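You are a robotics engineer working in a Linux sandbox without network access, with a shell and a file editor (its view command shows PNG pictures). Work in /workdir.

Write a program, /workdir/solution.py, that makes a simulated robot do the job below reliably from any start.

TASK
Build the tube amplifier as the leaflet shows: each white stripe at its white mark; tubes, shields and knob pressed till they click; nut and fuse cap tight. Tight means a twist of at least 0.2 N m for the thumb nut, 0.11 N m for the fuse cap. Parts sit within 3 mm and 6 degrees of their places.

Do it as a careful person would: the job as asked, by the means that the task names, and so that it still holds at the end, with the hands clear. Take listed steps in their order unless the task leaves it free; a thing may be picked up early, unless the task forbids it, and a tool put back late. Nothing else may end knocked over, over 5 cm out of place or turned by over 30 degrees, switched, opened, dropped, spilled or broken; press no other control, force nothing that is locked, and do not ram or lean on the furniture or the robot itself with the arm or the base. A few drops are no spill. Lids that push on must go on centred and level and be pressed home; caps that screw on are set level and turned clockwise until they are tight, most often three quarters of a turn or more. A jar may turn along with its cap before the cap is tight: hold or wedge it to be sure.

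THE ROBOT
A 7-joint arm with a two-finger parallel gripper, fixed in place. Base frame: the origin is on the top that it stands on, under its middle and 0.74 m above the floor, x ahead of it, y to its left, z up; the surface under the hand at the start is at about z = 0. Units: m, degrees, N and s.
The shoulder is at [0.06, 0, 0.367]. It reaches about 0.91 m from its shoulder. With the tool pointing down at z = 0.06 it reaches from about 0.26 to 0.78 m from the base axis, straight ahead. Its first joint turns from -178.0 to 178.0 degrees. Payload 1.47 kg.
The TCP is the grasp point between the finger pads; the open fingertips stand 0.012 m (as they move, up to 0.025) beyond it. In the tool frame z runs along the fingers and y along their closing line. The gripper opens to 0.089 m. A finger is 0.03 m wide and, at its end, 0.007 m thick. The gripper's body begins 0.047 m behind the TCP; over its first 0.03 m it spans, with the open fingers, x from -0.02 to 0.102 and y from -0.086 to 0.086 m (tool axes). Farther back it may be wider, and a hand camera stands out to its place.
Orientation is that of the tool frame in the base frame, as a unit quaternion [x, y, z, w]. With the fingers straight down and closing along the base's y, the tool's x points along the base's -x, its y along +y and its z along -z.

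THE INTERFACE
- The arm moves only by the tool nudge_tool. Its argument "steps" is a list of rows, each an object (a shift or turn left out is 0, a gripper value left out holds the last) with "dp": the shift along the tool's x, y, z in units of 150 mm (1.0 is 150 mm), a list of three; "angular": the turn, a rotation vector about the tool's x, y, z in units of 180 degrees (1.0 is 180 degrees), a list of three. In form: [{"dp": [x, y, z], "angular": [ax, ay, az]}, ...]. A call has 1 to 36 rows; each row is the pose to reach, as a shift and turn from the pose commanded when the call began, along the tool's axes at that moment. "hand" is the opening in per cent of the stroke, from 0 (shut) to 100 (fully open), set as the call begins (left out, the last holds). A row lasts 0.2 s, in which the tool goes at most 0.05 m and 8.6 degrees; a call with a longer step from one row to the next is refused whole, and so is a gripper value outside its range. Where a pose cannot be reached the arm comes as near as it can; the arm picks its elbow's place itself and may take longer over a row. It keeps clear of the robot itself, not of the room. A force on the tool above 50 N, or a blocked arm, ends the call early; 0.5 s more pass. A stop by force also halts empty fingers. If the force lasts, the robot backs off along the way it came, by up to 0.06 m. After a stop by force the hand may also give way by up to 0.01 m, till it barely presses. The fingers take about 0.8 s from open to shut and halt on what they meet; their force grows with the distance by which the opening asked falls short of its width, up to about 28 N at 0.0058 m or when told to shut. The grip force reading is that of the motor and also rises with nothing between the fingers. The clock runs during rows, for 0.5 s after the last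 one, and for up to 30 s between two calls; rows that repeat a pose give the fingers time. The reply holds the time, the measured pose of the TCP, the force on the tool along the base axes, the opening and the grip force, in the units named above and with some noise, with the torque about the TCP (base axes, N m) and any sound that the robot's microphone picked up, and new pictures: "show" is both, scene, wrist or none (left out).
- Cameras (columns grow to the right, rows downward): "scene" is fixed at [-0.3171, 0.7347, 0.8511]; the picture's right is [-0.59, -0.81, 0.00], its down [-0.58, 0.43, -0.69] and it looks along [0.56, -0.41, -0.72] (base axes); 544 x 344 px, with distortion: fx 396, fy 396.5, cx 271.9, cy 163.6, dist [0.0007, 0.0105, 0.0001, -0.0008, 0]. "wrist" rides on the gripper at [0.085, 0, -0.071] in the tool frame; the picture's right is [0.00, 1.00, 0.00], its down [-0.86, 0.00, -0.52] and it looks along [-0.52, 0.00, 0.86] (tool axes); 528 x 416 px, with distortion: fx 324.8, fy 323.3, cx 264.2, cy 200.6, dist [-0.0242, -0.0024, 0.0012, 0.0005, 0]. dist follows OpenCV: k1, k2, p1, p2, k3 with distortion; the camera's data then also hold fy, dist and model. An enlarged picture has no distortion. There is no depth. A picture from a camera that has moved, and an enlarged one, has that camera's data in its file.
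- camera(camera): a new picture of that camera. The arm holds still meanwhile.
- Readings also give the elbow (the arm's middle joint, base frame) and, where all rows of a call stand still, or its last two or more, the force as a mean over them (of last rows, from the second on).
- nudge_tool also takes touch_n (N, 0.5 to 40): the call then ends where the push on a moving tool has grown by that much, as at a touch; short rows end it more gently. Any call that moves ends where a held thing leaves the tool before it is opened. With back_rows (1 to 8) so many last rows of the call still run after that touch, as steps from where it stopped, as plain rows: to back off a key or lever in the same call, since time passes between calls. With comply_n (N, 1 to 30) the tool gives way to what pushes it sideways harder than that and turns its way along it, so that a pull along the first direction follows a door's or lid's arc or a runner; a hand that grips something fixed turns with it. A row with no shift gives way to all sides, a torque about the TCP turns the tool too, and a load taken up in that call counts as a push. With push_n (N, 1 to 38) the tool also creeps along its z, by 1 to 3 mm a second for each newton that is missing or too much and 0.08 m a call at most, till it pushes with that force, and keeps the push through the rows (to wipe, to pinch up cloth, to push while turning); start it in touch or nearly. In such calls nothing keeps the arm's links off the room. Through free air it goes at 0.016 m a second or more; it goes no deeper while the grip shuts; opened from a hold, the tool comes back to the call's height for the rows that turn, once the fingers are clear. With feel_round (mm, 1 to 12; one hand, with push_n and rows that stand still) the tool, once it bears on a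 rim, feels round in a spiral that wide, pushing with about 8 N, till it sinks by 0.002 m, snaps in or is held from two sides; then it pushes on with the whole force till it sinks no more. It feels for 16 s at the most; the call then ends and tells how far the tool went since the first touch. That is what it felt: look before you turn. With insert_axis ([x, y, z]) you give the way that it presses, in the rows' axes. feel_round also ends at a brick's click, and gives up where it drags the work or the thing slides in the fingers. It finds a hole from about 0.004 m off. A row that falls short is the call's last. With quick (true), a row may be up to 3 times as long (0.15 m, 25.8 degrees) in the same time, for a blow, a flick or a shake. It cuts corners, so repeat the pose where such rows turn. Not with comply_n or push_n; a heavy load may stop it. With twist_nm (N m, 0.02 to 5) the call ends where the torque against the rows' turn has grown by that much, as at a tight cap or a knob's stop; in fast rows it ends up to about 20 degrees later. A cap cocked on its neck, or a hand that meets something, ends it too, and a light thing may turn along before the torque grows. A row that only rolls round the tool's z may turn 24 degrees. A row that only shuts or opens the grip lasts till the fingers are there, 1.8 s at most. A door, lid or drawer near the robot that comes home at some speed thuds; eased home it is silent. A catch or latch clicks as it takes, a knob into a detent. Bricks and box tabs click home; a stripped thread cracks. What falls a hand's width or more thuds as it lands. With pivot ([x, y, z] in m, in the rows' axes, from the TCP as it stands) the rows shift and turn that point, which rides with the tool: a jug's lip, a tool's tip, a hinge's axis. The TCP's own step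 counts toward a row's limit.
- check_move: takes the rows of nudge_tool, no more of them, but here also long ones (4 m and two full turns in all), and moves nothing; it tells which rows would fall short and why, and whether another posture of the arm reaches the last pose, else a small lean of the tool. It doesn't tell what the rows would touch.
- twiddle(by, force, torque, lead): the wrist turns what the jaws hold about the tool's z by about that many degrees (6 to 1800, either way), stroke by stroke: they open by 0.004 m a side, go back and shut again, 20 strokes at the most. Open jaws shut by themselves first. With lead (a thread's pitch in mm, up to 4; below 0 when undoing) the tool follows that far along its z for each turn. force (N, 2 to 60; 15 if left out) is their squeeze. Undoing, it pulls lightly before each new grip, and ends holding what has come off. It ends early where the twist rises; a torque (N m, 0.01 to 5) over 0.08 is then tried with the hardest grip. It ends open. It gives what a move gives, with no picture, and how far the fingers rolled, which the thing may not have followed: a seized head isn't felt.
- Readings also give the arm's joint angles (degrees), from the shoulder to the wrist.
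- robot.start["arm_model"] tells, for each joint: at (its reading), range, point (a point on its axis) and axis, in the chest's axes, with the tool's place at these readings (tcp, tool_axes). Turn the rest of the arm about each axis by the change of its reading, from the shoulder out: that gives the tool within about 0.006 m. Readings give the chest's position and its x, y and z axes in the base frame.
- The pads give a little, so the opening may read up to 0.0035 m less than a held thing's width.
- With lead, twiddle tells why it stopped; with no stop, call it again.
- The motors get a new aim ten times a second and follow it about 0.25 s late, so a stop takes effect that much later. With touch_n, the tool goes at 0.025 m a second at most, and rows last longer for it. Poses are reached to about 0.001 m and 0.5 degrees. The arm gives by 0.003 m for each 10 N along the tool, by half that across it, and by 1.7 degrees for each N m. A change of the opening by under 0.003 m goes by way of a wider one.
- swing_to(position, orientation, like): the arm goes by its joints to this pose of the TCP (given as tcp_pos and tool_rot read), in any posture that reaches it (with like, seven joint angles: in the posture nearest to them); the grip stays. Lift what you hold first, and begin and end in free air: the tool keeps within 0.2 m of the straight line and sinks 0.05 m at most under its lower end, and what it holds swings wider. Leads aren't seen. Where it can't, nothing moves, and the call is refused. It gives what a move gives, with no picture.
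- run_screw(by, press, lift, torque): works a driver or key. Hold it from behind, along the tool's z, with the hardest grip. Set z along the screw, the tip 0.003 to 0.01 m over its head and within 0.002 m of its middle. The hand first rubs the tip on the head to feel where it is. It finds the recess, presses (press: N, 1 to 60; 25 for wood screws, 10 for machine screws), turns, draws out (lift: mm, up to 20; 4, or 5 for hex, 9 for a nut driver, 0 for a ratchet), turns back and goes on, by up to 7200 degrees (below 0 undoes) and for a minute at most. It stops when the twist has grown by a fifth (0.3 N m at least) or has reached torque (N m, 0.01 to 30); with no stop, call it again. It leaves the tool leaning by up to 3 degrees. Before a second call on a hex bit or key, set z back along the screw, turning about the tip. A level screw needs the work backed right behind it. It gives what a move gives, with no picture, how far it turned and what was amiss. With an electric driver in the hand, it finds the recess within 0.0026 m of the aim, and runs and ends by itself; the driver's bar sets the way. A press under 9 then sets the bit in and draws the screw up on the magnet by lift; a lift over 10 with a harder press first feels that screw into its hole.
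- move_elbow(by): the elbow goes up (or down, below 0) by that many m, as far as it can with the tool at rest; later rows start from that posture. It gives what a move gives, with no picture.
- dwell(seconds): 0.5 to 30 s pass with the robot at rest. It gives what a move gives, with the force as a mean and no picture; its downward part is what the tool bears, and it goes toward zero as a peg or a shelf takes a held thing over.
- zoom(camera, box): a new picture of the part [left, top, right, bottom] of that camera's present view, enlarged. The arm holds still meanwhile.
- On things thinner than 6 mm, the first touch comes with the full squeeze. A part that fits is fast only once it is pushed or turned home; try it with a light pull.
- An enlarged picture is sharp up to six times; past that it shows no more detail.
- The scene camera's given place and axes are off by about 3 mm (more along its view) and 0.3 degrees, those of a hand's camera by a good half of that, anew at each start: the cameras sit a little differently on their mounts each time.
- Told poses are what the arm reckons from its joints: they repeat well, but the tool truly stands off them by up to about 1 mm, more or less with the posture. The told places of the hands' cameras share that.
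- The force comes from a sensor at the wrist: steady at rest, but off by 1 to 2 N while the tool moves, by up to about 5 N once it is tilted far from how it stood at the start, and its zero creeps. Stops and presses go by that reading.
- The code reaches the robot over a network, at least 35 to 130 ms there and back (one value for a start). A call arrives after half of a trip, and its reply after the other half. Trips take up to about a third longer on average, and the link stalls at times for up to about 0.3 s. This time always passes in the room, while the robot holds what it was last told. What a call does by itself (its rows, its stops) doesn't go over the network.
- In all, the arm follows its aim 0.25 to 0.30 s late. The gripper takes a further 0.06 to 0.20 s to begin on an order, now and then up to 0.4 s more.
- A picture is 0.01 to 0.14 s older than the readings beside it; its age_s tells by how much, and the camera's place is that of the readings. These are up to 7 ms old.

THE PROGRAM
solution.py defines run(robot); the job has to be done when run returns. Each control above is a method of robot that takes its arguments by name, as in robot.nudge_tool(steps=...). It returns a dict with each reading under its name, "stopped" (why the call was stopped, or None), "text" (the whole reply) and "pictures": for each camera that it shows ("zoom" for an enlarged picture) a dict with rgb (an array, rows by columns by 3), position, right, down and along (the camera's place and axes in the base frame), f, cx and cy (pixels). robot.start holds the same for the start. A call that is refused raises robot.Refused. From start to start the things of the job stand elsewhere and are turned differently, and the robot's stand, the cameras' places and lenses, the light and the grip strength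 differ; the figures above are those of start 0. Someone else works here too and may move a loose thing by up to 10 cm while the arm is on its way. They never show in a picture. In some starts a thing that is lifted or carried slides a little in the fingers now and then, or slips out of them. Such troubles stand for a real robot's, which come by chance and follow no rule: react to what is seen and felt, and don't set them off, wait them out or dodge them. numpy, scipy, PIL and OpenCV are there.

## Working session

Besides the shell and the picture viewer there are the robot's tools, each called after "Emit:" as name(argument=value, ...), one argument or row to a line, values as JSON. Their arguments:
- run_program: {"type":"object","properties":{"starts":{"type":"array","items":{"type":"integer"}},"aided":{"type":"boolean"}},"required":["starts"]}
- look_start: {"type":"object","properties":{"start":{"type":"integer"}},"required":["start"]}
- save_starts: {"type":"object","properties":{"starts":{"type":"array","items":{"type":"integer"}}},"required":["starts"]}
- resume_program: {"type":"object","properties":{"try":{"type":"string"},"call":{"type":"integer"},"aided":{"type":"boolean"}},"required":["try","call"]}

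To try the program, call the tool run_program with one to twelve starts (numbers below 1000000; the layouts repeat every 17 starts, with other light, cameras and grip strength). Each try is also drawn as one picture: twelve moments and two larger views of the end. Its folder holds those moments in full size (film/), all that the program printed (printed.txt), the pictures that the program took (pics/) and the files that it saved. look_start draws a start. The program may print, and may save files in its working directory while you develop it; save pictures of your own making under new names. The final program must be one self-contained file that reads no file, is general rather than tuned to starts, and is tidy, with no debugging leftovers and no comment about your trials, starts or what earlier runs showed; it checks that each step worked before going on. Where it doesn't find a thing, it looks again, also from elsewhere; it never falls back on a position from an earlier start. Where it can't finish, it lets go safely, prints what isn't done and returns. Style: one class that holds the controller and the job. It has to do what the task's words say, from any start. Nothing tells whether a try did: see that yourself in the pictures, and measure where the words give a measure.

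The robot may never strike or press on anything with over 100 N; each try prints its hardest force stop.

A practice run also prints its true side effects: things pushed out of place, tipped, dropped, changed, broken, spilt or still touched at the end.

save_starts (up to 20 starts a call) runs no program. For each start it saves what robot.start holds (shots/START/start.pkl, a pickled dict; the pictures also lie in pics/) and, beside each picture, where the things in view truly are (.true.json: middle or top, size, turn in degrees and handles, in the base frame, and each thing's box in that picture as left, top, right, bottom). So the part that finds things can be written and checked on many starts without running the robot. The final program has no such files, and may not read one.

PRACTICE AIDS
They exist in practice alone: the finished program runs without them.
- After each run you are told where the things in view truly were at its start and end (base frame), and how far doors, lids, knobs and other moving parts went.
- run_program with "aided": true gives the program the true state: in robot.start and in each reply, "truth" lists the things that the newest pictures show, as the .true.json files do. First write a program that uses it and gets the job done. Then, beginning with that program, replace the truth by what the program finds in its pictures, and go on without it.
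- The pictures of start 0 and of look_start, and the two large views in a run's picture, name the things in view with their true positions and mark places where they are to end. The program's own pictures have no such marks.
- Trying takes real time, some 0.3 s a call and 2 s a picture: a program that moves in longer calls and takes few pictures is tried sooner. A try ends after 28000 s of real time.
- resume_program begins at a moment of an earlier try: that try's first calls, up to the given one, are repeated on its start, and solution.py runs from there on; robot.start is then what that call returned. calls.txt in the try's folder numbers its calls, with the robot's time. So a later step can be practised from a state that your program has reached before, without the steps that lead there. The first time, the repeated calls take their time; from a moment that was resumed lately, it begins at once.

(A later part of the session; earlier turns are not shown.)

```bash
cd /workdir; wc -l src/*.py; cat src/a_geometry.py
```

```text
   418 src/a_geometry.py
   634 src/b_vision.py
  1078 src/c_builder.py
     2 src/y_aided.py
    24 src/y_collect.py
    36 src/y_dev.py
    48 src/y_drops.py
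    44 src/y_exp.py
    18 src/y_lose.py
    40 src/y_stress.py
     7 src/y_twist.py
    43 src/z_log.py
  2392 total
"""Build the tube amplifier: cover, thumb nut, fuse, fuse cap, knob, tubes and shields.

Things are found by fitting their edges to the pictures. Grasps and routes are chosen with a
sphere model of the arm. Poses are 4 x 4 frames; lengths are in metres, angles in degrees.
A part's frame lies at its foot, with z along its axis and x toward its white stripe.
"""
import contextlib
import itertools
import re
from types import SimpleNamespace as Record

import cv2
import numpy as np
from scipy.spatial.transform import Rotation

SHOULDER = np.array([.06, 0, .367])
UP = np.array([0, 0, 1.])
STROKE = .089
PLAY = .012
LOOKING = .07
HOVER = .09
TABLE = (.98, .82)
STUD = (.0824, .0358)

# width: between the pads; tips: fingertip height over the foot; mounts: places on the deck;
# mouth and home: height of the foot where it first meets its mount, and when seated;
# repeat: the turn after which the part fits again (0: any); mark: where its stripe has to point;
# slack: for a part that does not click, how far over its home it counts as put on.
PARTS = {
    'cover': Record(width=.056, depth=.070, height=.058, tips=.030, repeat=180, slack=.0025,
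                    mounts=[STUD], mouth=.104, home=.050),
    'thumb nut': Record(width=.027, height=.014, tips=.003, repeat=0, tight=.2, pitch=.001,
                        slack=.0085, mounts=[STUD], mouth=.119, home=.108),
    'fuse': Record(width=.006, height=.032, tips=.020, repeat=0, slack=.0025,
                   mounts=[(.0468, -.0465)], mouth=.068, home=.052),
    'fuse cap': Record(width=.026, height=.025, tips=.009, repeat=0, tight=.11, pitch=.002,
                       slack=.0078, mounts=[(.0468, -.0465)], mouth=.0696, home=.0625),
    'knob': Record(width=.031, height=.018, tips=.004, repeat=360, mark=90,
                   mounts=[(.1053, -.0465)], mouth=.064, home=.053),
    'tall tube': Record(width=.035, height=.101, tips=.056, repeat=360, mark=-90,
                        mounts=[(-.0155, .0423), (-.088, .0423)], mouth=.063, home=.0515),
    'short tube': Record(width=.031, height=.073, tips=.038, repeat=360, mark=-90,
                         mounts=[(-.0155, -.0363), (-.088, -.0363)], mouth=.063, home=.0515),
    'shield': Record(width=.039, height=.078, tips=.048, repeat=0,
                     mounts=[(-.0155, -.0363), (-.088, -.0363)], mouth=.1245, home=.050),
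}
# holes: where the parts of these kinds stand; floor: the height of their feet there.
RACKS = {
    'holder': Record(width=.124, depth=.124, height=.018, kinds=('tall tube', 'short tube'),
                     holes=[(x, y) for x in (-.035, .035) for y in (-.035, .035)], floor=.005),
    'block': Record(width=.044, depth=.044, height=.014, kinds=('fuse',), holes=[(0, 0)], floor=0),
}
THINGS = {**RACKS, **PARTS}
TRANSFORMER = Record(width=.047, depth=.061, height=.104, tips=.08)


# ---------------------------------------------------------------- frames

def turn(axis, degrees):
    """A turn about 'x', 'y' or 'z'. An array of angles gives a stack of frames."""
    angle = np.radians(degrees)
    frame = np.zeros(np.shape(angle) + (4, 4)) + np.eye(4)
    i, j = {'x': (1, 2), 'y': (2, 0), 'z': (0, 1)}[axis]
    frame[..., i, i] = frame[..., j, j] = np.cos(angle)
    frame[..., j, i], frame[..., i, j] = np.sin(angle), -np.sin(angle)
    return frame


def shift(x=0, y=0, z=0):
    offset = np.stack(np.broadcast_arrays(x, y, z), -1)
    frame = np.zeros(offset.shape[:-1] + (4, 4)) + np.eye(4)
    frame[..., :3, 3] = offset
    return frame


def spin(vector):
    """The frame of a rotation vector in radians."""
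    frame = np.zeros(np.shape(vector)[:-1] + (4, 4)) + np.eye(4)
    frame[..., :3, :3] = Rotation.from_rotvec(vector).as_matrix()
    return frame


def rotation_vector(frame):
    return Rotation.from_matrix(frame[..., :3, :3]).as_rotvec()


def moved(frame, offset):
    """The frame shifted along the base axes."""
    return shift(*np.moveaxis(np.asarray(offset), -1, 0)) @ frame


def inverse(frame):
    return np.linalg.inv(frame)


def apply(frame, points):
    return np.asarray(points) @ np.swapaxes(frame[..., :3, :3], -1, -2) + frame[..., None, :3, 3]


def length(vectors):
    return np.linalg.norm(vectors, axis=-1)


def unit(vectors):
    return vectors / (length(vectors)[..., None] + 1e-12)


def dot(a, b):
    return (a * b).sum(-1)


def heading(vectors):
    return np.degrees(np.arctan2(vectors[..., 1], vectors[..., 0]))


def wrap(degrees):
    return (degrees + 180) % 360 - 180


def is_upright(frame):
    return frame[2, 2] > .7


def middle(thing):
    return apply(thing.frame, [THINGS[thing.kind].height / 2 * UP])[0]


def apart(first, second):
    """How far the points of a hand-sized thing lie apart between two frames."""
    probes = [[0, 0, 0], [0, 0, .06], [.04, 0, 0]]
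    return length(apply(first, probes) - apply(second, probes)).max()


def line(start, goal, count=30):
    """Frames from start to goal along a straight line, turning evenly."""
    share = np.linspace(0, 1, count)[:, None]
    frames = start @ spin(share * rotation_vector(inverse(start) @ goal))
    frames[:, :3, 3] = start[:3, 3] + share * (goal - start)[:3, 3]
    return frames


# ---------------------------------------------------------------- solids and the arm's model

def prism(frame, size_x, size_y, low, high, corner=0., margin=.012):
    """An upright solid in `frame`; `margin` is the room that the arm likes to leave round it."""
    return Record(into=inverse(frame @ shift(z=(low + high) / 2)), corner=corner, margin=margin,
                  half=np.array([size_x / 2 - corner, size_y / 2 - corner, (high - low) / 2]))


def cylinder(frame, width, low, high, margin=.012):
    return prism(frame, width, width, low, high, width / 2, margin)


def distance(points, solid):
    """Signed distance of points from a solid."""
    x, y, z = np.moveaxis(np.abs(apply(solid.into, points)) - solid.half, -1, 0)
    flat = np.hypot(np.maximum(x, 0), np.maximum(y, 0)) + np.minimum(np.maximum(x, y), 0)
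    flat -= solid.corner
    return np.hypot(np.maximum(flat, 0), np.maximum(z, 0)) + np.minimum(np.maximum(flat, z), 0)


def solid_for(spec, frame):
    if hasattr(spec, 'depth'):
        return prism(frame, spec.width, spec.depth, 0, spec.height,
                     margin=.004 if hasattr(spec, 'holes') else .012)
    return cylinder(frame, spec.width, 0, spec.height)


def solid_of(thing):
    return solid_for(THINGS[thing.kind], thing.frame)


def chassis_solids(chassis):
    stud = chassis @ shift(*STUD)
    core = [prism(stud, .048, .063, 0, .104, margin=.002), cylinder(stud, .006, 0, .119, .002)]
    for solid in core:
        solid.transformer = True
    return [prism(chassis, .294, .164, 0, .051, margin=.003)] + core


def mount_solids(chassis):
    """The sockets and the fuse holder."""
    return [cylinder(chassis @ shift(*mount), width, 0, height, .002)
            for kind, width, height in (('tall tube', .034, .063), ('short tube', .034, .063),
                                        ('fuse', .017, .0686)) for mount in PARTS[kind].mounts]


def mount_frame(chassis, spec, mount):
    return chassis @ shift(*mount, spec.home) @ turn('z', getattr(spec, 'mark', 0))


def percent(opening):
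    return float(np.clip(100 * opening / STROKE, 0, 100))


def fingertip(opening):
    """How far the fingertips stand beyond the TCP."""
    return np.sqrt(.055 ** 2 - (opening / 2 - .009) ** 2) - .0299


def hand_spheres(opening):
    """The hand as rows of x, y, z and radius in the tool frame."""
    tip, inner = fingertip(opening), opening / 2
    spheres = [(-.04, 0, -.095, .018), (-.04, 0, -.122, .018), (.091, 0, -.078, .022),
               (.091, 0, -.097, .022), (.05, 0, -.125, .014), (.07, 0, -.11, .014),
               (0, 0, -.072, .025), (0, 0, -.17, .045), (0, 0, -.21, .045), (0, 0, -.25, .05)]
    for side in (-1, 1):
        for back, thick in ((0, .007), (.01, .008), (.02, .013), (.03, .015), (.04, .018),
                            (.05, .026), (.061, .034)):
            spheres += [(x, side * (inner + thick), tip - back, 0) for x in (-.015, 0, .015)]
        spheres += [(x, side * inner, tip - back, 0) for x in (-.015, .015) for back in (0, .02)]
        spheres += [(0, side * (inner + .031), z, .016) for z in (-.057, -.08)]
        spheres += [(0, side * .03, -.072, .025), (0, side * .016, -.105, .038),
                    (0, side * .016, -.135, .038)]
    return np.array(spheres)


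def span(spec, grip=None):
    """A part's width between the pads in this grip, or else in the widest."""
    if grip is not None and abs(grip[1, 1]) < .7:
        return spec.width
    return getattr(spec, 'depth', spec.width)


def hull(spec):
    """Points on a part's outside, in its frame."""
    if hasattr(spec, 'depth'):
        rim = [(x * spec.width / 2, y * spec.depth / 2) for x in (-1, 0, 1) for y in (-1, 0, 1)]
    else:
        rim = spec.width / 2 * turn('z', np.arange(0, 360, 45))[:, :2, 0]
    return np.array([(x, y, z) for x, y in rim for z in np.linspace(0, spec.height, 4)])


def laden_spheres(spec, grip):
    """The hand with a part in it; `grip` is the part's frame in the tool frame."""
    points = apply(grip, hull(spec))
    return np.vstack([hand_spheres(span(spec, grip)), np.c_[points, np.zeros(len(points))]])


def forward(joints):
    """The tool's frames for a stack of joint angles."""
    frame = shift(*SHOULDER)
    links = [(0, 0), (0, 0), (0, 0), (.0525, .293), (-.0775, .3425), (0, 0), (-.076, .247)]
    for (x, z), axis, angle in zip(links, 'zyzyzyz', joints.T):
        frame = frame @ shift(x, 0, z) @ turn(axis, angle)
    return frame @ turn('z', 180)


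def joints_for(tool):
    """Joint angles that bring the tool to this frame with the elbow up."""
    bearing = heading(tool[:3, 3] - SHOULDER)
    joints = np.array([bearing, 0, 0, 130, 0, 50, wrap(bearing - heading(tool[:3, 0]))])
    trials = np.diag([1, 1, .3, 1, 1, 1, 1])
    for _ in range(16):
        tools = forward(np.vstack([joints, joints + trials]))
        errors = np.c_[(tool - tools)[:, :3, 3], .25 * rotation_vector(tool @ inverse(tools))]
        slopes = errors[0] - errors[1:]
        step = slopes @ np.linalg.solve(slopes.T @ slopes + 1e-7 * np.eye(6), errors[0]) @ trials
        joints = joints + step / max(1, np.abs(step).max() / 25)
    return wrap(joints + [0, 0, 0, -90, 0, 0, 0]) + [0, 0, 0, 90, 0, 0, 0]


def arm_posture(tools):
    """The elbow-up posture for a stack of tool frames: its strain and the links' spheres."""
    axis = tools[:, :3, 2]
    flange = tools[:, :3, 3] - .247 * axis - SHOULDER
    upper, fore = np.hypot(.0525, .293), np.hypot(.0775, .3425)
    hinge = unit(np.cross(UP, flange))
    for _ in range(10):
        wrist = flange + .076 * unit(np.cross(hinge, axis))
        side, span = unit(np.cross(UP, wrist)), length(wrist)
        outward = np.cross(side, UP)
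        fold = np.arccos(np.clip((span ** 2 - upper ** 2 - fore ** 2) / (2 * upper * fore), -1, 1))
        pitch = (np.arctan2(dot(wrist, outward), wrist[:, 2])
                 - np.arctan2(fore * np.sin(fold), upper + fore * np.cos(fold)))
        slope = (pitch + fold + np.arctan2(.0775, .3425))[:, None]
        forearm = np.sin(slope) * outward + np.cos(slope) * UP
        hinge = unit(hinge + unit(np.cross(forearm, axis) + .45 * side))
    elbow = upper * (np.sin(pitch)[:, None] * outward + np.cos(pitch)[:, None] * UP)
    bend = np.degrees(fold) + 22.9
    twist = np.degrees(np.arccos(np.clip(dot(hinge, side), -1, 1)))
    roll = np.degrees(np.arccos(np.clip(-dot(hinge, tools[:, :3, 1]), -1, 1)))
    strain = (twist / 70) ** 2
    for value, easy, limit in ((bend, 162, 177), (-bend, -65, -40), (twist, 80, 115),
                               (roll, 145, 169), (-length(wrist[:, :2]), -.11, -.06)):
        share = np.maximum(value - easy, 0) / (limit - easy)
        strain = strain + np.where(share < 1, 3 * share ** 2, np.inf)
    links = [(wrist, .05), ((wrist + flange) / 2, .055), (elbow, .07), (elbow - .06 * side, .06)]
    links += [(wrist - back * forearm - aside * hinge, .045) for back, aside in
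              ((0, .055), (.06, .06), (.12, .04), (.18, 0), (.25, 0), (.32, 0))]
    trunk = [(0 * side, .062), (.06 * side, .06), (.3 * elbow + .04 * side, .055),
             (.6 * elbow, .055)]

    def stack(spheres):
        return np.stack([c for c, _ in spheres], 1) + SHOULDER, np.array([r for _, r in spheres])

    return strain, stack(links), stack(trunk)


def pole_gap(links, radii):
    return (distance(links, POLE) - radii).min(-1)


def elbow_behind(tools):
    """How far the elbow stands behind the shoulder, where it can sweep into the pole."""
    links = arm_posture(tools)[1][0] - SHOULDER
    return -dot(links[:, 2], unit(links[:, 0] * [1, 1, 0]))


def risk(tools, spheres, solids, most_strain=np.inf):
    """What it costs to hold the tool at each of these frames; infinite where it cannot be."""
    shape, tools = tools.shape[:-2], tools.reshape(-1, 4, 4)
    strain, (links, link_radii), (trunk, trunk_radii) = arm_posture(tools)
    hand = apply(tools, spheres[:, :3])
    big = (spheres[:, 3] > 0) | (spheres[:, 2] > .025)

    def penalty(gap, margin):
        return np.where(gap > .0015, 6 * np.maximum(1 - gap / margin, 0) ** 2, np.inf)

    gaps = length(hand[:, big, None] - trunk[:, None]) - spheres[big, 3, None] - trunk_radii
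    cost = np.minimum(strain, most_strain) + penalty(gaps.min((1, 2)) - .005, .02)
    cost += penalty(pole_gap(links, link_radii) - .012, .03)
    for solid in solids:
        near = np.isfinite(cost) & (distance(tools[:, :3, 3], solid) < .35)
        gap = (distance(hand[near], solid) - spheres[:, 3]).min(1, initial=1)
        cost[near] += penalty(gap, solid.margin)
        if solid.into is not POLE.into:
            cost += penalty((distance(links, solid) - link_radii).min(1), .04)
    return cost.reshape(shape)


def way_out(tools):
    """The steepest way up that keeps a part between the open pads."""
    closing = tools[..., :3, 1]
    return unit(UP - closing * closing[..., 2:])


def grasp_options(spec, frame, floor=0.):
    """Tool frames in the part's frame, by yaw and by style, and what each of them costs."""
    yaws = np.arange(0, 360, 90 if hasattr(spec, 'depth') else 10)
    clearance = .003 if is_upright(frame) or spec.height > .04 else .0016
    if is_upright(frame):
        tilts = np.array([0, 8, -8, 16, -16, 25, -25, 35, -35, 45, -45, 55, -55])
        angles = np.radians(np.abs(tilts))
        heights, bites = spec.tips + .012 * np.cos(angles) + .015 * np.sin(angles), .012
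        costs = (tilts / 16) ** 2
    else:
        slants = np.array([45, 55, 65, 78, 90, 105, 125, 135])
        tilts, shares, bites = map(np.ravel, np.meshgrid(
            np.r_[slants, -slants], np.linspace(0, 1, 5), (.012, .007, .004)))
        heights = .32 * spec.height + shares * max(.36 * spec.height, .18 * spec.height + .012)
        costs = (np.minimum(np.abs(tilts), 90) / 70) ** 2 + 1 - shares + 250 * (.012 - bites)
    tip = fingertip(spec.width)
    grasps = (turn('z', yaws)[:, None] @ shift(z=heights) @ turn('x', 180) @ turn('y', tilts)
              @ shift(z=bites - tip))
    tools, hand = frame @ grasps, hand_spheres(spec.width + PLAY)
    tips = np.vstack([hand, hand_spheres(spec.width)])
    lowest = apply(tools, tips[tips[:, 2] > .01, :3])[..., 2].min(-1)
    lift = np.maximum(floor + clearance - lowest, 0) / way_out(tools)[..., 2].clip(.5)
    grasps = inverse(frame) @ moved(tools, lift[..., None] * way_out(tools))
    axis = apply(inverse(grasps), np.linspace(.25, 1, 61)[:, None] * spec.height * UP)
    covered = .75 * spec.height * ((np.abs(axis[..., 0]) < .015) & (axis[..., 2] < tip)).mean(-1)
    body = hand[hand[:, 3] > 0]
    room = distance(apply(grasps, body[:, :3]), solid_for(spec, np.eye(4))) - body[:, 3]
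    good = (room.min(-1) > .003) & (covered > .0018)
    good &= (tools[..., 2, 2] < -.55) & (np.abs(tools[..., 2, 1]) < .55)
    costs = costs + 12 * tools[..., 2, 1] ** 2 + 5 * np.maximum(1 - covered / .008, 0)
    return yaws, grasps, np.where(good, costs, np.inf)


def station_risk(tools, spec, solids, rise=None, costs=0.):
    """Adds the risk of setting a part down from `rise` at these frames, or else of taking it."""
    stops = [(0, 0, PLAY), (0, 0, 0)]
    if rise is None:
        stops += [(0, back, PLAY) for back in (.02, .05, HOVER)] + [(.02, 0, 0)]
    else:
        stops += [(up, 0, PLAY) for up in (.015, .035, .06, rise)]
    worst = np.where(np.isfinite(costs), np.zeros(tools.shape[:-2]), np.inf)
    for up, back, play in stops:
        left = np.isfinite(worst)
        if left.any():
            there = moved(tools[left] @ shift(z=-back), up * way_out(tools[left]))
            cost = risk(there, hand_spheres(span(spec) + play), solids)
            if up and rise is None:
                # A part that cannot be lifted where it stands can still be drawn aside first.
                cost = cost.clip(max=12)
            worst[left] = np.maximum(worst[left], cost)
    return costs + worst


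def stroke_cost(costs):
    """What screwing adds at each yaw: it needs a wide free run, most of it still ahead."""
    free = costs < costs.min(0) + 4
    ahead, behind = (np.cumprod([np.roll(free, sense * k, 0) for k in range(33)], 0).sum(0) * 10
                     for sense in (1, -1))
    return 300 / np.clip(ahead + behind - 20, 1, 320) + 60 / (ahead + 1)


def mounting_cost(chassis):
    """How awkward the whole job is with the chassis standing at this frame."""
    total, solids = 0, STAND + chassis_solids(chassis)
    for kind, spec in PARTS.items():
        for mount in spec.mounts:
            target = mount_frame(chassis, spec, mount)
            _, grasps, costs = grasp_options(spec, target)
            costs = station_risk(target @ grasps, spec, solids, spec.mouth - spec.home + .06, costs)
            if hasattr(spec, 'tight'):
                costs += stroke_cost(costs)
            total += min(costs.min(), 40) ** 2 / 8
            if kind not in ('fuse', 'short tube'):
                solids.append(solid_for(spec, target))
    return total


POLE = cylinder(shift(-.095, .17), .075, .1, 2, margin=.03)
STAND = [POLE, prism(shift(.0025, .0485), .283, .361, .06, .104, margin=.015),
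         cylinder(shift(.06), .14, 0, .115), cylinder(shift(.06), .11, .1, .33, margin=.02)]
UNDER_STAND = prism(shift(.0025, .0485), .24, .31, 0, .104)
```

```bash
cd /workdir; cat src/b_vision.py
```

```text
# ---------------------------------------------------------------- pictures

def project(view, points):
    """Pixel places of points, and their depths."""
    x, y, depth = np.moveaxis(apply(view.into, points), -1, 0)
    depth = np.maximum(depth, 1e-3)
    return np.stack([x, y], -1) / depth[..., None] * view.focal + view.centre, depth


def sample(image, pixels, outside=0.):
    """The image's values at these pixel places."""
    flat = pixels.reshape(-1, 2).astype(np.float32)
    grid = np.resize(flat, (len(flat) // 1000 + 1, 1000, 2))
    values = cv2.remap(image, grid, None, cv2.INTER_LINEAR, borderValue=(outside,) * 4)
    values = values.reshape((-1,) + image.shape[2:])[:len(flat)]
    return values.reshape(pixels.shape[:-1] + image.shape[2:])


def told_frame(picture):
    frame = shift(*picture['position'])
    frame[:3, :3] = Rotation.from_matrix(
        np.column_stack([picture[key] for key in ('right', 'down', 'along')])).as_matrix()
    return frame


def make_view(picture, frame, wood):
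    """A picture without distortion, taken from this frame. `wood` is the table's colour."""
    focal = np.array([picture['f'], picture.get('fy', picture['f'])])
    centre = np.array([picture['cx'], picture['cy']]) - .5
    rgb = np.asarray(picture['rgb'], np.float32)
    seen = np.ones(rgb.shape[:2], np.float32)
    if picture.get('dist') is not None:
        matrix = np.array([[focal[0], 0, centre[0]], [0, focal[1], centre[1]], [0, 0, 1]])
        rgb, seen = (cv2.undistort(image, matrix, np.array(picture['dist'], float))
                     for image in (rgb, seen))
    red, green, blue = np.moveaxis(np.log(blur(rgb, .6) + 8), -1, 0)
    inside = cv2.erode(np.uint8(seen > .99), np.ones((5, 5)), borderValue=0)
    return Record(tone=np.float32(np.dstack([red - green, blue - green, green])), wood=wood,
                  frame=frame, into=inverse(frame), focal=focal, centre=centre,
                  size=np.array(seen.shape[::-1]), limit=np.float32(9 * inside), maps={})


def changed(record, **fields):
    return Record(**{**vars(record), **fields})


def sees(view, points):
    """Which points the view shows."""
    pixels, depths = project(view, points)
    return (.01 < depths) & (depths < sample(view.limit, pixels))


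def blur(image, sigma):
    return cv2.GaussianBlur(image, (0, 0), sigma)


def mask_hand(view, tool, opening):
    """Mark the part of the view that the fingers hide."""
    tip = fingertip(opening)
    for side in (-1, 1):
        for sections in (((0, .007), (.022, .012), (.058, .028)), ((.055, .04), (.075, .045))):
            corners = [(x, side * (opening / 2 + y), tip - back) for back, thick in sections
                       for x in (-.015, .016) for y in (-.001, thick)]
            outline = cv2.convexHull(np.int32(project(view, apply(tool, corners))[0]))
            cv2.fillConvexPoly(view.limit, outline, 0)
    view.limit = cv2.erode(view.limit, np.ones((5, 5)))


def mask_solids(view, solids):
    """The view with a note, at each pixel, of how far it sees before a solid is in the way."""
    columns, rows = np.meshgrid(*(np.arange(1.5, size, 4) for size in view.size))
    rays = np.dstack([(np.dstack([columns, rows]) - view.centre) / view.focal, 1 + 0 * rows])
    nearest = np.full(rows.shape, 9.)
    for solid in solids:
        local = solid.into @ view.frame
        half, ways = solid.half + [solid.corner, solid.corner, 0], rays @ local[:3, :3].T + 1e-9
        walls = [(side * half - local[:3, 3]) / ways for side in (-1, 1)]
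        enter, leave = np.minimum(*walls).max(-1), np.maximum(*walls).min(-1)
        nearest = np.minimum(nearest, np.where((0 < enter) & (enter < leave), enter + .004, 9))
    nearest = cv2.resize(np.float32(nearest), view.size, interpolation=cv2.INTER_NEAREST)
    return changed(view, limit=np.minimum(view.limit, nearest), maps={})


def edge_map(view, grain):
    """The view's edges as doubled directions, at a grain given in pixels, and its depth limit."""
    grain = 2 ** (max(round(2 * np.log2(grain)), -1) / 2)
    if grain not in view.maps:
        sigma = max(.7, grain / 2)
        tone = blur(view.tone, sigma)
        across, down = (cv2.Sobel(tone, -1, *order) * np.float32([2.5, 2, 1]) * sigma ** .5 / 8
                        for order in ((1, 0), (0, 1)))
        xx, yy, xy = dot(across, across), dot(down, down), dot(across, down)
        contrast = blur(xx + yy, 2 * sigma) + .035 ** 2
        edges = blur(np.dstack([xx - yy, 2 * xy]) / contrast[..., None], .8 * grain)
        view.maps = {**dict(list(view.maps.items())[-2:]),
                     grain: np.float32(np.dstack([edges, view.limit]))}
    return view.maps[grain]


# Shapes are given in millimetres. An edge sample is a row of: place, the stretch of edge that it
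# stands for, and the normals of the two faces that meet there. A paint sample is a row of: place,
# normal, and how the colour differs from the table's wood (log of red and of blue over green).
WOOD = (.2, -.37)
GREY, BRASS, RED, BROWN, BEECH, CREAM = (
    (-.14, .27), (.11, -.7), (.55, .17), (.28, .1), (.08, 0), (-.07, .16))


def spokes(count):
    """Evenly spaced directions round z, each with its tangent."""
    return turn('z', np.arange(count) * 360 / count)[:, :3, :2].swapaxes(1, 2)


def edge(start, end, first=UP, second=UP, weight=1., count=6):
    stretch = (np.array(end) - start) / count
    return [[*(start + (k + .5) * stretch), *(weight * stretch), *first, *second]
            for k in range(count)]


def ring(radius, z, first=UP, second=None, weight=1., at=(0, 0), count=16):
    """A circle where a flat face meets the round side, or else the second face."""
    return [[*(radius * out + [*at, z]), *(weight * 2 * np.pi * radius / count * along), *first,
             *(out if second is None else second)] for out, along in spokes(count)]


def flanks(radius, low, high, weight=1.):
    """The outline of a round side, for an eye toward x."""
    return [row for y in (-radius, radius) for row in edge(
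        (.09 * radius, y, low), (.09 * radius, y, high), (1, 0, 0), (1, 0, 0), weight, 5)]


def drum(radius, low, high, weight=1.):
    return (ring(radius, low, -UP, weight=weight) + flanks(radius, low, high, weight)
            + ring(radius, high, weight=weight))


def button(radius, height):
    """A drum with a groove under its bevelled top."""
    return (ring(radius, .3, -UP) + flanks(radius, .3, height - 2.6)
            + ring(radius, height - 2.6, weight=.7) + ring(radius - .3, height - 1.3, weight=.5)
            + ring(radius - 1.3, height, UP, UP, .7))


def cuboid(size_x, size_y, low, high, at=(0, 0), weight=1.):
    half, rows = np.array([size_x, size_y, 0]) / 2, []
    for out, along in spokes(4):
        first, last = ((out + side * along) * half + [*at, 0] for side in (-1, 1))
        rows += edge(first + high * UP, last + high * UP, out, UP, weight)
        rows += edge(first + low * UP, last + low * UP, out, -UP, weight / 2, 3)
        rows += edge(last + low * UP, last + high * UP, out, along, weight, 3)
    return rows


def top_paint(colour, radius, z, at=(0, 0), count=4, face=UP):
    return [[*(radius * out + [*at, z]), *face, *colour]
            for out in turn('z', 45 + np.arange(count) * 360 / count)[:, :3, 0]]


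def side_paint(colour, radius, *heights):
    return [[*(radius * out + z * UP), *(out - .4 * np.array([1, 0, 0])), *colour]
            for z in heights for out in turn('z', [-35, 35])[:, :3, 0]]


def wall_paint(colour, spots, *heights):
    """Paint on glossy walls, which show their own colour only when the thing lies on its side."""
    return [[*spot, z, *unit(np.array(spot)), -.9, *colour] for spot in spots for z in heights]


def shape(edges, paint, key, is_round=True):
    """`key` is the height of a spot on the axis near which the thing always shows edges."""
    edges, paint = np.array(edges, float), np.array(paint, float)
    edges[:, :6] /= 1000
    paint[:, :3] /= 1000
    return Record(edges=edges, paint=paint, key=key / 1000, is_round=is_round,
                  total=length(edges[:, 3:6]).sum())


def tube(glass, plate, micas, getter, base):
    edges = (drum(15.3, 13.6, 30) + flanks(glass, 39, getter[1] - 6, .4) + flanks(plate, *micas, .7)
             + flanks(9.5, 2, 13, .3) + ring(*getter, UP, -UP, 1.3))
    for z in micas:
        edges += ring(.855 * glass, z, UP, -UP, .6)
    paint = top_paint(GREY, 4, getter[1] + 3) + side_paint(GREY, 4, *np.linspace(*micas, 4)[1:3])
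    return shape(edges, paint + side_paint(base, 15.4, 17, 24), 31)


def chassis_shape(taken=()):
    """The chassis without the mounts that are taken."""
    def is_free(at):
        return all(length(np.array(at) - 1000 * np.array(mount)) > 5 for mount in taken)

    edges, paint = cuboid(269, 158.4, 49.9, 50, (.5, 0), .4), []
    for x, y in 1000 * np.array(PARTS['tall tube'].mounts + PARTS['short tube'].mounts):
        edges += cuboid(4.3, 9.3, 49.9, 50, (x, y - 25.9))[::2]
        if is_free((x, y)):
            edges += ring(16.7, 63, UP, UP, 2, (x, y))
            paint += top_paint(CREAM, 13, 63, (x, y))
    if is_free((46.8, -46.5)):
        edges += ring(8, 68.6, UP, UP, 2, (46.8, -46.5))
    size = (47, 61, 50, 104) if is_free((82.4, 35.8)) else (55, 69, 50, 108)
    edges += cuboid(*size, (82.4, 35.8), .3) + cuboid(4.3, 9.3, 49.9, 50, (105.2, -23))
    return shape(edges, paint + top_paint(GREY, 15, 50, (-52, 3)), 63, False)


def slots(radius, width, low, high):
    """Three long openings in a round side."""
    rows = []
    for face, along in spokes(3):
        ends = [radius * face + z * UP for z in (low, high)]
        for side in (-width / 2 * along, width / 2 * along):
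            rows += edge(ends[0] + side + 2 * UP, ends[1] + side - 2 * UP, face, face)
        for end in ends:
            rows += edge(end - width / 4 * along, end + width / 4 * along, face, face, 3, 2)
    return rows


def leaflet_shape():
    corners = np.array([(-210, -94, 0), (210, -94, 0), (210, 48, 265), (-210, 48, 265)])
    front = (0, -.88, .47)
    edges = [row for k in range(4) for row in edge(corners[k - 1], corners[k], front, UP, count=16)]
    paint = [[*(row[:3] + .04 * (corners.mean(0) - row[:3])), *front, *GREY] for row in edges]
    return shape(edges, paint, 0, False)


SHAPES = {
    'cover': shape(cuboid(55, 69, 0, 57.6) + ring(3.6, 58, UP, UP, 2),
                   top_paint(RED, 24, 58, count=8) + top_paint(RED, 20, 0, face=-UP)
                   + wall_paint(RED, [(28, 0), (-28, 0), (0, 35), (0, -35)], 20, 40), 58, False),
    'thumb nut': shape(drum(13.6, 3.5, 13.8) + ring(3.4, 13.8, UP, UP, count=8),
                       top_paint(BRASS, 8, 14) + top_paint(BRASS, 8, 0, face=-UP), 14),
    'fuse': shape(drum(3.1, .3, 6.8) + flanks(2.9, 7, 25) + drum(3.1, 24.9, 31.6),
                  top_paint(GREY, 0, 32, count=1) + side_paint(GREY, 2, 10, 20), 16),
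    'fuse cap': shape(button(12.9, 25), top_paint(GREY, 7, 25) + side_paint(GREY, 12, 12)
                      + top_paint(GREY, 11, 0, face=-UP), 25),
    'knob': shape(button(15.7, 18.2), top_paint(BROWN, 9, 18) + side_paint(BROWN, 15, 8)
                  + top_paint(BROWN, 11, 0, face=-UP), 18),
    'tall tube': tube(17.9, 10.1, (41, 84.5), (12.7, 97.8), BROWN),
    'short tube': tube(14.1, 6, (41.2, 56.8), (9.9, 70.4), GREY),
    'shield': shape(ring(19.9, 77.6) + ring(17, 78, UP, UP) + flanks(19.8, 0, 78, .5)
                    + ring(19.9, 0, -UP, weight=.5), top_paint(GREY, 18.4, 78, count=8)
                    + wall_paint(GREY, [(19.5, 0)], 8, 16, 24, 72), 78),
    'block': shape(cuboid(44, 44, 0, 14), top_paint(BEECH, 20, 14, count=8), 14, False),
    'holder': shape(cuboid(124, 124, 0, 18) + [row for x, y in RACKS['holder'].holes for row in
                                               ring(9.8, 18, UP, UP, 1.5, (1e3 * x, 1e3 * y), 8)],
                    top_paint(BEECH, 22, 18, count=8) + top_paint(BEECH, 72, 18), 18, False),
    'socket': shape(ring(16.7, 63, UP, UP), top_paint(CREAM, 11, 63), 63),
    'chassis': chassis_shape(),
    'leaflet': leaflet_shape(),
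}
# The edges that tell a fallen part's top from its foot, or a fuse from a pair of lines.
MARKS = {kind: shape(edges, top_paint(GREY, 0, 0), 0, is_round) for kind, is_round, edges in (
    ('cover', False, ring(3.6, 58, UP, UP, 5)),
    ('thumb nut', True, ring(7.7, 0, -UP, -UP) + ring(4.4, 0, -UP, -UP)),
    ('fuse', True, [row for z in (.2, 6.8, 25.2, 31.8) for row in ring(3, z)]),
    ('fuse cap', True, ring(9, 0, -UP, -UP)),
    ('knob', True, ring(4.7, 0, -UP, -UP) + ring(3.2, 1, -UP, -UP)),
    ('shield', False, slots(19.4, 8, 34, 66)),
)}
FUSE_END = shape(drum(3.1, 24.9, 31.6), top_paint(GREY, 0, 32, count=1), 32)
# The least edge score of a part that sits in its place, and the score of a thing in plain sight.
SEATED = {'cover': .36, 'thumb nut': .4, 'fuse': .22, 'fuse cap': .28, 'knob': .34,
          'tall tube': .22, 'short tube': .2, 'shield': .36}
PLAIN = {'holder': .85, 'block': .85, 'cover': 1., 'thumb nut': 1., 'fuse': .4, 'fuse cap': 1.,
         'knob': .85, 'tall tube': .55, 'short tube': .55, 'shield': .95}


def match(form, frames, views, grain):
    """How well the views show the shape at each of these frames: by its edges, by its colours."""
    if frames[..., 0, 0].size > 4000:
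        chunks = np.array_split(frames.reshape(-1, 4, 4), frames[..., 0, 0].size // 3000 + 1)
        scores = np.hstack([match(form, chunk, views, grain) for chunk in chunks])
        return scores.reshape((2,) + frames.shape[:-2])
    stack, sums = frames.reshape(-1, 4, 4), np.zeros((4, frames[..., 0, 0].size))
    for view in views:
        pixels, depths = project(view, stack[:, :3, 3] + form.key * stack[:, :3, 2])
        near = (np.abs(pixels - view.size / 2) < view.size / 2
                + .04 * view.focal / np.maximum(depths, .1)[:, None]).all(-1) & (depths > .04)
        if not near.any():
            continue
        poses = stack[near]
        eyes = dot(poses[:, :3, :3].swapaxes(1, 2), (view.frame - poses)[:, None, :3, 3])
        if form.is_round:
            poses = poses @ turn('z', heading(eyes))
            eyes = np.c_[length(eyes[:, :2]), 0 * eyes[:, 1], eyes[:, 2]]
        lens = np.c_[np.diag(view.focal), view.centre]
        lens = np.float32(np.vstack([lens, UP]) @ (view.into @ poses)[:, :3]).swapaxes(0, 1)
        edges = edge_map(view, grain * view.focal[0] / np.median(depths[near]))

        def facing(places, normals):
            return np.float32(eyes) @ np.float32(normals.T) > dot(places, normals)

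        def look(image, places):
            x, y, depth = lens @ np.float32(np.c_[places, np.ones(len(places))].T)
            depth = np.maximum(depth, .01)
            x, y = x / depth, y / depth
            return x, y, depth, *cv2.split(cv2.remap(image, x, y, cv2.INTER_LINEAR))

        places, stretches, *normals = np.split(form.edges, 4, 1)
        x, y, depth, even, odd, limit = look(edges, places)
        dx, dy, dz = lens[..., :3] @ np.float32(stretches.T / view.focal[0])
< truncated lines 302-342 >
...ean + (weights * best).sum(1, keepdims=True)
        spread = np.concatenate([.9 * np.sqrt(weights) * best, .4 * spread], 1)
    frames = placed(mean)[:, 0]
    return frames, match(form, frames, views, .001)


def resting_frames(kind, pose):
    """The ways in which a thing rests on a flat place, with its key spot over the origin."""
    form = SHAPES[kind]
    if pose == 'lying':
        spec, slope = PARTS[kind], 94 if kind == 'short tube' else 90
        sides = [(spec.width, 0)] + ([(spec.depth, 90)] if hasattr(spec, 'depth') else [])
        return np.vstack([shift(z=width / 2) @ turn('z', np.arange(0, 360, 10.)) @ turn('y', slope)
                          @ turn('z', roll) @ shift(z=-form.key) for width, roll in sides])
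    frames = turn('z', np.arange(0, 1 if form.is_round else 180 if kind == 'cover' else 90, 9.))
    return frames @ shift(z=PARTS[kind].height) @ turn('x', 180) if pose == 'overturned' else frames


def poses_of(kind, tidy):
    """The poses in which a thing can rest outside a rack: as it is laid out, or after a fall."""
    if tidy or kind in RACKS:
        return {'tall tube': ['lying'], 'short tube': ['standing', 'lying'],
                'fuse': []}.get(kind, ['standing'])
    return ['standing', 'lying'] + ([] if 'tube' in kind or kind == 'fuse' else ['overturned'])


def likeness(thing):
    """How well the thing was seen: about 1 where it is truly there."""
    if thing.kind == 'fuse' and thing.fallen:
        return (thing.scores[0] - .12) / .3
    return (thing.scores[0] + .2 * thing.scores[1]) / PLAIN[thing.kind]


def busy_map(view, scale):
    """How many edges lie round each pixel; `scale` is in pixels to the metre."""
    return blur(length(edge_map(view, .001 * scale)[..., :2]), .011 * scale)


def red_map(view, scale):
    """How much redder than wood the surroundings of each pixel are."""
    return blur(view.tone[..., 0] + view.tone[..., 1] - sum(view.wood), .011 * scale)


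def spot_map(view, scale):
    """How much each pixel differs from all that lies 2 cm away, as a small thing does."""
    size, least = np.int32(view.size * 1000 / scale), .4
    tone = cv2.resize(blur(view.tone, .001 * scale), size) * np.float32([2.5, 2, 1])
    for x, y in 20 * turn('z', np.arange(0, 360, 10))[:, :2, 0]:
        other = cv2.warpAffine(tone, np.float32([[1, 0, x], [0, 1, y]]), size,
                               borderMode=cv2.BORDER_REPLICATE)
        least = np.minimum(least, np.sqrt(np.einsum('ijk,ijk->ij', tone - other, tone - other)))
    return cv2.resize(cv2.dilate(least, np.ones((5, 5))), view.size)


def likeliest(places, views, count, mapping):
    """The places that stand out most in these maps of the views."""
    total, seen = 0, .2
    for view in views:
        (pixels, depths), visible = project(view, places), sees(view, places)
        if visible.any():
            image = mapping(view, view.focal[0] / np.median(depths[visible]))
            total, seen = total + visible * sample(image, pixels), seen + visible
    return np.argsort(-total / seen + np.zeros(len(places)))[:count]


def detect(kind, pose, places, views, count):
    """The likeliest things of a kind that rest on these places."""
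    form, rests = SHAPES[kind], resting_frames(kind, pose)
    keys = places + apply(rests[0], [form.key * UP])
    if kind == 'fuse':
        places = places[likeliest(keys, views, 150, spot_map)]
        places = np.vstack([places + (x, y, 0) for x in (-.001, .001) for y in (-.001, .001)])
    elif kind in PARTS:
        places = places[likeliest(keys, views, max(len(places) // 10, 25000 // len(rests)),
                                  red_map if kind == 'cover' else busy_map)]
    elif kind in RACKS:
        places = places[::3]
    frames = shift(*places.T)[:, None] @ rests
    edges, colours = match(form, frames, views, {'fuse': .0012, 'holder': .004}.get(kind, .0025))
    scores, chosen, floors = edges + .12 * colours, [], []
    while len(chosen) < count and scores.max(initial=0) > 0:
        place, rest = np.unravel_index(scores.argmax(), scores.shape)
        chosen.append(frames[place, rest])
        floors.append(places[place, 2])
        alike = (dot(rests[:, :3, 2], rests[rest, :3, 2]) > .8) | (kind == 'fuse')
        scores[np.ix_(length(places - places[place]) < .012, alike)] = 0
    if not chosen:
        return []
    grain = .001 if kind == 'fuse' else .002
    frames, scores = refine(form, np.array(chosen), views,
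                            [grain, grain, 0, 0, 0, 4 * (len(rests) > 1)], (grain, grain / 2))
    return [Record(kind=kind, frame=frame, floor=floor, scores=score, fallen=False, hidden=False)
            for frame, floor, score in zip(frames, floors, scores.T)]


def settle(thing, views):
    """The thing as the views show it, shifted and turned a little on what it rests on."""
    form = SHAPES[thing.kind]
    turning = 0 if form.is_round and abs(thing.frame[2, 2]) > .99 else 2
    frames, scores = refine(form, thing.frame[None], views, [.002, .002, 0, 0, 0, turning],
                            (.002, .001, .0005))
    return changed(thing, frame=frames[0], scores=scores[:, 0])


def find_lean(part, views):
    """The part as it leans on something, where the views clearly show that; else as it is."""
    frames, scores = refine(SHAPES[part.kind], part.frame[None], views, [.003, .003, .002, 6, 6, 4],
                            (.004, .003, .002, .001, .0005))
    leaning = changed(part, frame=frames[0], scores=scores[:, 0])
    return leaning if likeness(leaning) > max(likeness(part) + .2, .75) else part


def find_pose(part, views):
    """How a fallen part rests close to where it was seen. Its marks tell its top from its foot."""
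    def worth(thing):
        if part.kind not in MARKS:
            return thing.scores[0]
        rolls = turn('z', np.arange(0, 120 if part.kind == 'shield' else 1, 4.))
        marks = match(MARKS[part.kind], thing.frame @ rolls, views, .0005)[0].max()
        hidden = thing.frame[2, 2] * (-1 if part.kind == 'cover' else 1) > .7
        return thing.scores[0] + (marks if part.kind == 'fuse' else marks - .25 * (not hidden))

    height = PARTS[part.kind].height
    ticks = np.arange(-.6 * height - .014, .6 * height + .015, .004)
    places = [(*(middle(part)[:2] + (x, y)), part.floor) for x in ticks for y in ticks]
    frames = [thing.frame for pose in poses_of(part.kind, False)
              for thing in detect(part.kind, pose, np.array(places), views, 4)] + [part.frame]
    if part.kind in MARKS:
        frames += [frame @ shift(z=height) @ turn('x', 180) for frame in frames
                   if part.kind != 'fuse' or not is_upright(frame)]
    return max((settle(changed(part, frame=frame), views) for frame in frames), key=worth)


def find_grip(kind, tool, grip, view):
    """How a part sits between the pads, as it may have slid from `grip`."""
    x, z, pitch = map(np.ravel, np.meshgrid(np.linspace(-.01, .01, 41), np.linspace(-.008, .02, 57),
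                                            np.linspace(-8, 8, 11)))
    grips, slide = shift(x, 0, z) @ turn('y', pitch) @ grip, np.hypot(x, z)
    edges, _ = match(SHAPES[kind], tool @ grips, [view], .0005)
    doubt = np.minimum(15 * slide, .03) + slide + .00035 * np.abs(pitch) / PARTS[kind].height
    return grips[np.argmax(edges - doubt)]


def find_stripe(thing, views):
    """The turn about its axis that brings the thing's x to its white stripe, and the contrast."""
    yaws = np.arange(360.)
    outward = turn('z', yaws)[:, None, :3, 0]
    if thing.kind == 'knob':
        places, normals = outward * np.linspace(.008, .013, 6)[:, None] + .018 * UP, UP
    else:
        places, normals = outward * .0156 + np.linspace(.017, .029, 6)[:, None] * UP, outward
    places, normals = apply(thing.frame, places), normals @ thing.frame[:3, :3].T
    total, weight = 0, .3
    for view in views:
        light = sample(view.tone[..., 2], project(view, places)[0])
        light = np.mean([np.roll(light, step, 0) for step in range(-4, 5)], 0)
        facing = dot(unit(view.frame[:3, 3] - places), normals)
        facing = np.clip(facing - .1, 0, 1) * sees(view, places)
        facing = np.minimum(np.roll(facing, 14, 0), np.roll(facing, -14, 0))
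        beside = np.maximum(np.roll(light, 17, 0), np.roll(light, -17, 0))
        total, weight = total + (facing * (light - beside)).sum(1), weight + facing.sum(1)
    contrast = np.roll(total / weight, 180 - np.argmax(total / weight))
    peak = np.maximum(contrast - contrast.max() / 2, 0)[165:196]
    yaw = np.argmax(total / weight) + np.average(np.arange(-15, 16), weights=peak + 1e-9)
    return wrap(yaw), contrast.max()


def find_seat(part, views, play):
    """Where the views show a mounted part, up to `play` over or under its frame, and the score."""
    ticks = np.linspace(-.0015, .0015, 7)
    offsets = np.array(list(itertools.product(ticks, ticks, np.arange(-play, play + 1e-4, .001))))
    frames = moved(part.frame, offsets)
    edges, _ = match(FUSE_END if part.kind == 'fuse' else SHAPES[part.kind], frames, views, .0006)
    return frames[np.argmax(edges - .045 / play * length(offsets))], edges.max()


def judge_seat(part, view):
    """Whether the view shows the part within 3 mm of its frame, and how far it is turned from it.

    The turn is None where the part has a stripe that the view does not show.
    """
    frame, score = find_seat(part, [view], .003)
    yaw, contrast = 0, 1
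    if hasattr(PARTS[part.kind], 'mark'):
        yaw, contrast = find_stripe(changed(part, frame=frame), [view])
    return score > SEATED[part.kind], yaw if contrast > .3 else None


def best_fit(form, frames, views, grain):
    """The best of many frames for a large thing that stands on the table, and its edge score."""
    frames = frames.reshape(-1, 4, 4)
    edges, colours = match(form, frames, views, grain)
    frames, scores = refine(form, frames[np.argsort(-edges - .1 * colours)[:12]], views,
                            [grain, grain, 0, 0, 0, 1.5], (grain, grain / 2, .002))
    return frames[scores[0].argmax()], scores[0].max()


def find_chassis(views):
    """Search all round the robot for sockets, and fit the chassis to them."""
    ticks, views = np.arange(-.6, .6, .005), [mask_solids(view, STAND) for view in views]
    places = np.array([(x, y, 0) for x in ticks for y in ticks if .1 < np.hypot(x, y) < .6])
    sockets = np.array([thing.frame for thing in detect('socket', 'standing', places, views, 24)])
    mounts = np.array(PARTS['tall tube'].mounts + PARTS['short tube'].mounts)
    poses = turn('z', np.arange(0, 360, 3.))[:, None] @ shift(*-mounts.T)
    return best_fit(SHAPES['chassis'], sockets[:, None, None] @ poses, views, .004)


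def follow_chassis(chassis, form, views):
    """Where the chassis stands now, close to where it stood or else farther off, and the score."""
    (frame,), ((score,), _) = refine(form, chassis[None], views, [.002, .002, 0, 0, 0, 1],
                                     (.002, .001, .0005))
    if score > .35:
        return frame, score
    ticks = np.arange(-.1, .101, .007)
    places = shift(*np.meshgrid(ticks, ticks))[..., None, :, :]
    return best_fit(form, chassis @ places @ turn('z', np.arange(-24, 25, 3)), views, .004)


def find_leaflet(views, table):
    ticks = np.arange(-.2, .2, .01)
    places = shift(*np.meshgrid(ticks, .25 + ticks / 2))[..., None, :, :]
    frames = table @ places @ turn('z', np.arange(-12, 13, 2))
    return best_fit(SHAPES['leaflet'], frames, views, .008)


def camera_correction(views, chassis):
    """How the hand camera truly sits on its mount, from views of the chassis at rest.

    Returns that as a frame in the camera's told axes, and the frame of the chassis.
    """
    rows = [np.c_[np.zeros((6, 2)), np.diag([1 / .003] * 3 + [1 / .003] * 3), np.zeros(6)]]
    spot, yaws = shift(-.05, 0, .06), []
    for view in views:
        if not sees(view, apply(chassis @ spot, [(-.04, 0, 0), (.04, 0, 0), (0, .04, 0)])).all():
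            continue
        (frame,), (edges, _) = refine(SHAPES['chassis'], chassis[None], [view],
                                      [.004, .004, .002, 0, 0, 1], (.003, .0015, .0007, .0004))
        if edges > .5:
            seen, axes = (view.into @ frame @ spot)[:3, 3], view.into[:3, :3]
            weight = (np.eye(3) - .75 * np.outer(unit(seen), unit(seen))) / (.001 * seen[2])
            rows.append(weight @ np.c_[axes[:, :2], -np.eye(3), np.cross(np.eye(3), seen),
                                       axes @ ((frame - chassis) @ spot)[:3, 3]])
            yaws.append(heading((inverse(chassis) @ frame)[:3, 0]))
    if len(yaws) < 3:
        raise RuntimeError('the chassis is not seen well enough')
    rows = np.vstack(rows)
    fit = np.linalg.lstsq(rows[:, :-1], rows[:, -1], rcond=None)[0]
    return (shift(*fit[2:5]) @ spin(fit[5:]),
            shift(*fit[:2]) @ chassis @ spot @ turn('z', np.median(yaws)) @ inverse(spot))


def wood_colour(view, table):
    """The colour that the camera gives to the table top."""
    ticks = np.arange(-.45, .45, .01)
    places = apply(table, [(x, y / 2, 0) for x in ticks for y in ticks])
    colours = sample(view.tone, project(view, places[sees(view, places)])[0])[:, :2]
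    return np.median(colours[colours[:, 1] <= np.median(colours[:, 1])], 0)


def blocked(points, eye, solids):
    """Which points are hidden from the eye."""
    steps = np.geomspace(.002, .3, 36)[:, None, None]
    way = eye - points
    rays = points + np.minimum(steps, length(way)[:, None] - .03) * unit(way)
    hidden = np.zeros(len(points), bool)
    for solid in solids:
        hidden |= (distance(rays, solid) < -.0005).any(0)
    return hidden


def find_table(views, chassis):
    """The frame of the table top, which carries the chassis near its middle."""
    step = .005
    ticks = np.arange(-120, 121) * step
    grid = np.stack([*np.meshgrid(ticks, ticks), np.zeros((len(ticks),) * 2)], -1)
    warmth = [blur(np.exp(view.tone[..., 2]) * (view.tone[..., 0] - 2 * view.tone[..., 1]), 1)
              for view in views]
    best = (-np.inf, None)
    for yaw in range(-36, 37):
        frame, profiles = chassis @ turn('z', yaw), np.zeros((2, len(ticks) - 4))
        for view, image in zip(views, warmth):
            top = sample(image, project(view, apply(frame, grid))[0], np.nan)
            for profile, part in zip(profiles, (top, top.T)):
                profile += np.nan_to_num(part[:, :-4] - part[:, 4:]).clip(-30, 30).sum(0)
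        score, middle = 0, []
        for profile, size in zip(profiles, TABLE):
            span = round(size / step)
            centres = ticks[2:-2 - span] + size / 2
            fit = np.where(np.abs(centres) < .1, profile[span:] - profile[:-span], -np.inf)
            score += fit.max()
            middle.append(centres[fit.argmax()])
        best = max(best, (score, frame @ shift(*middle)), key=lambda entry: entry[0])
    return best[1]
```

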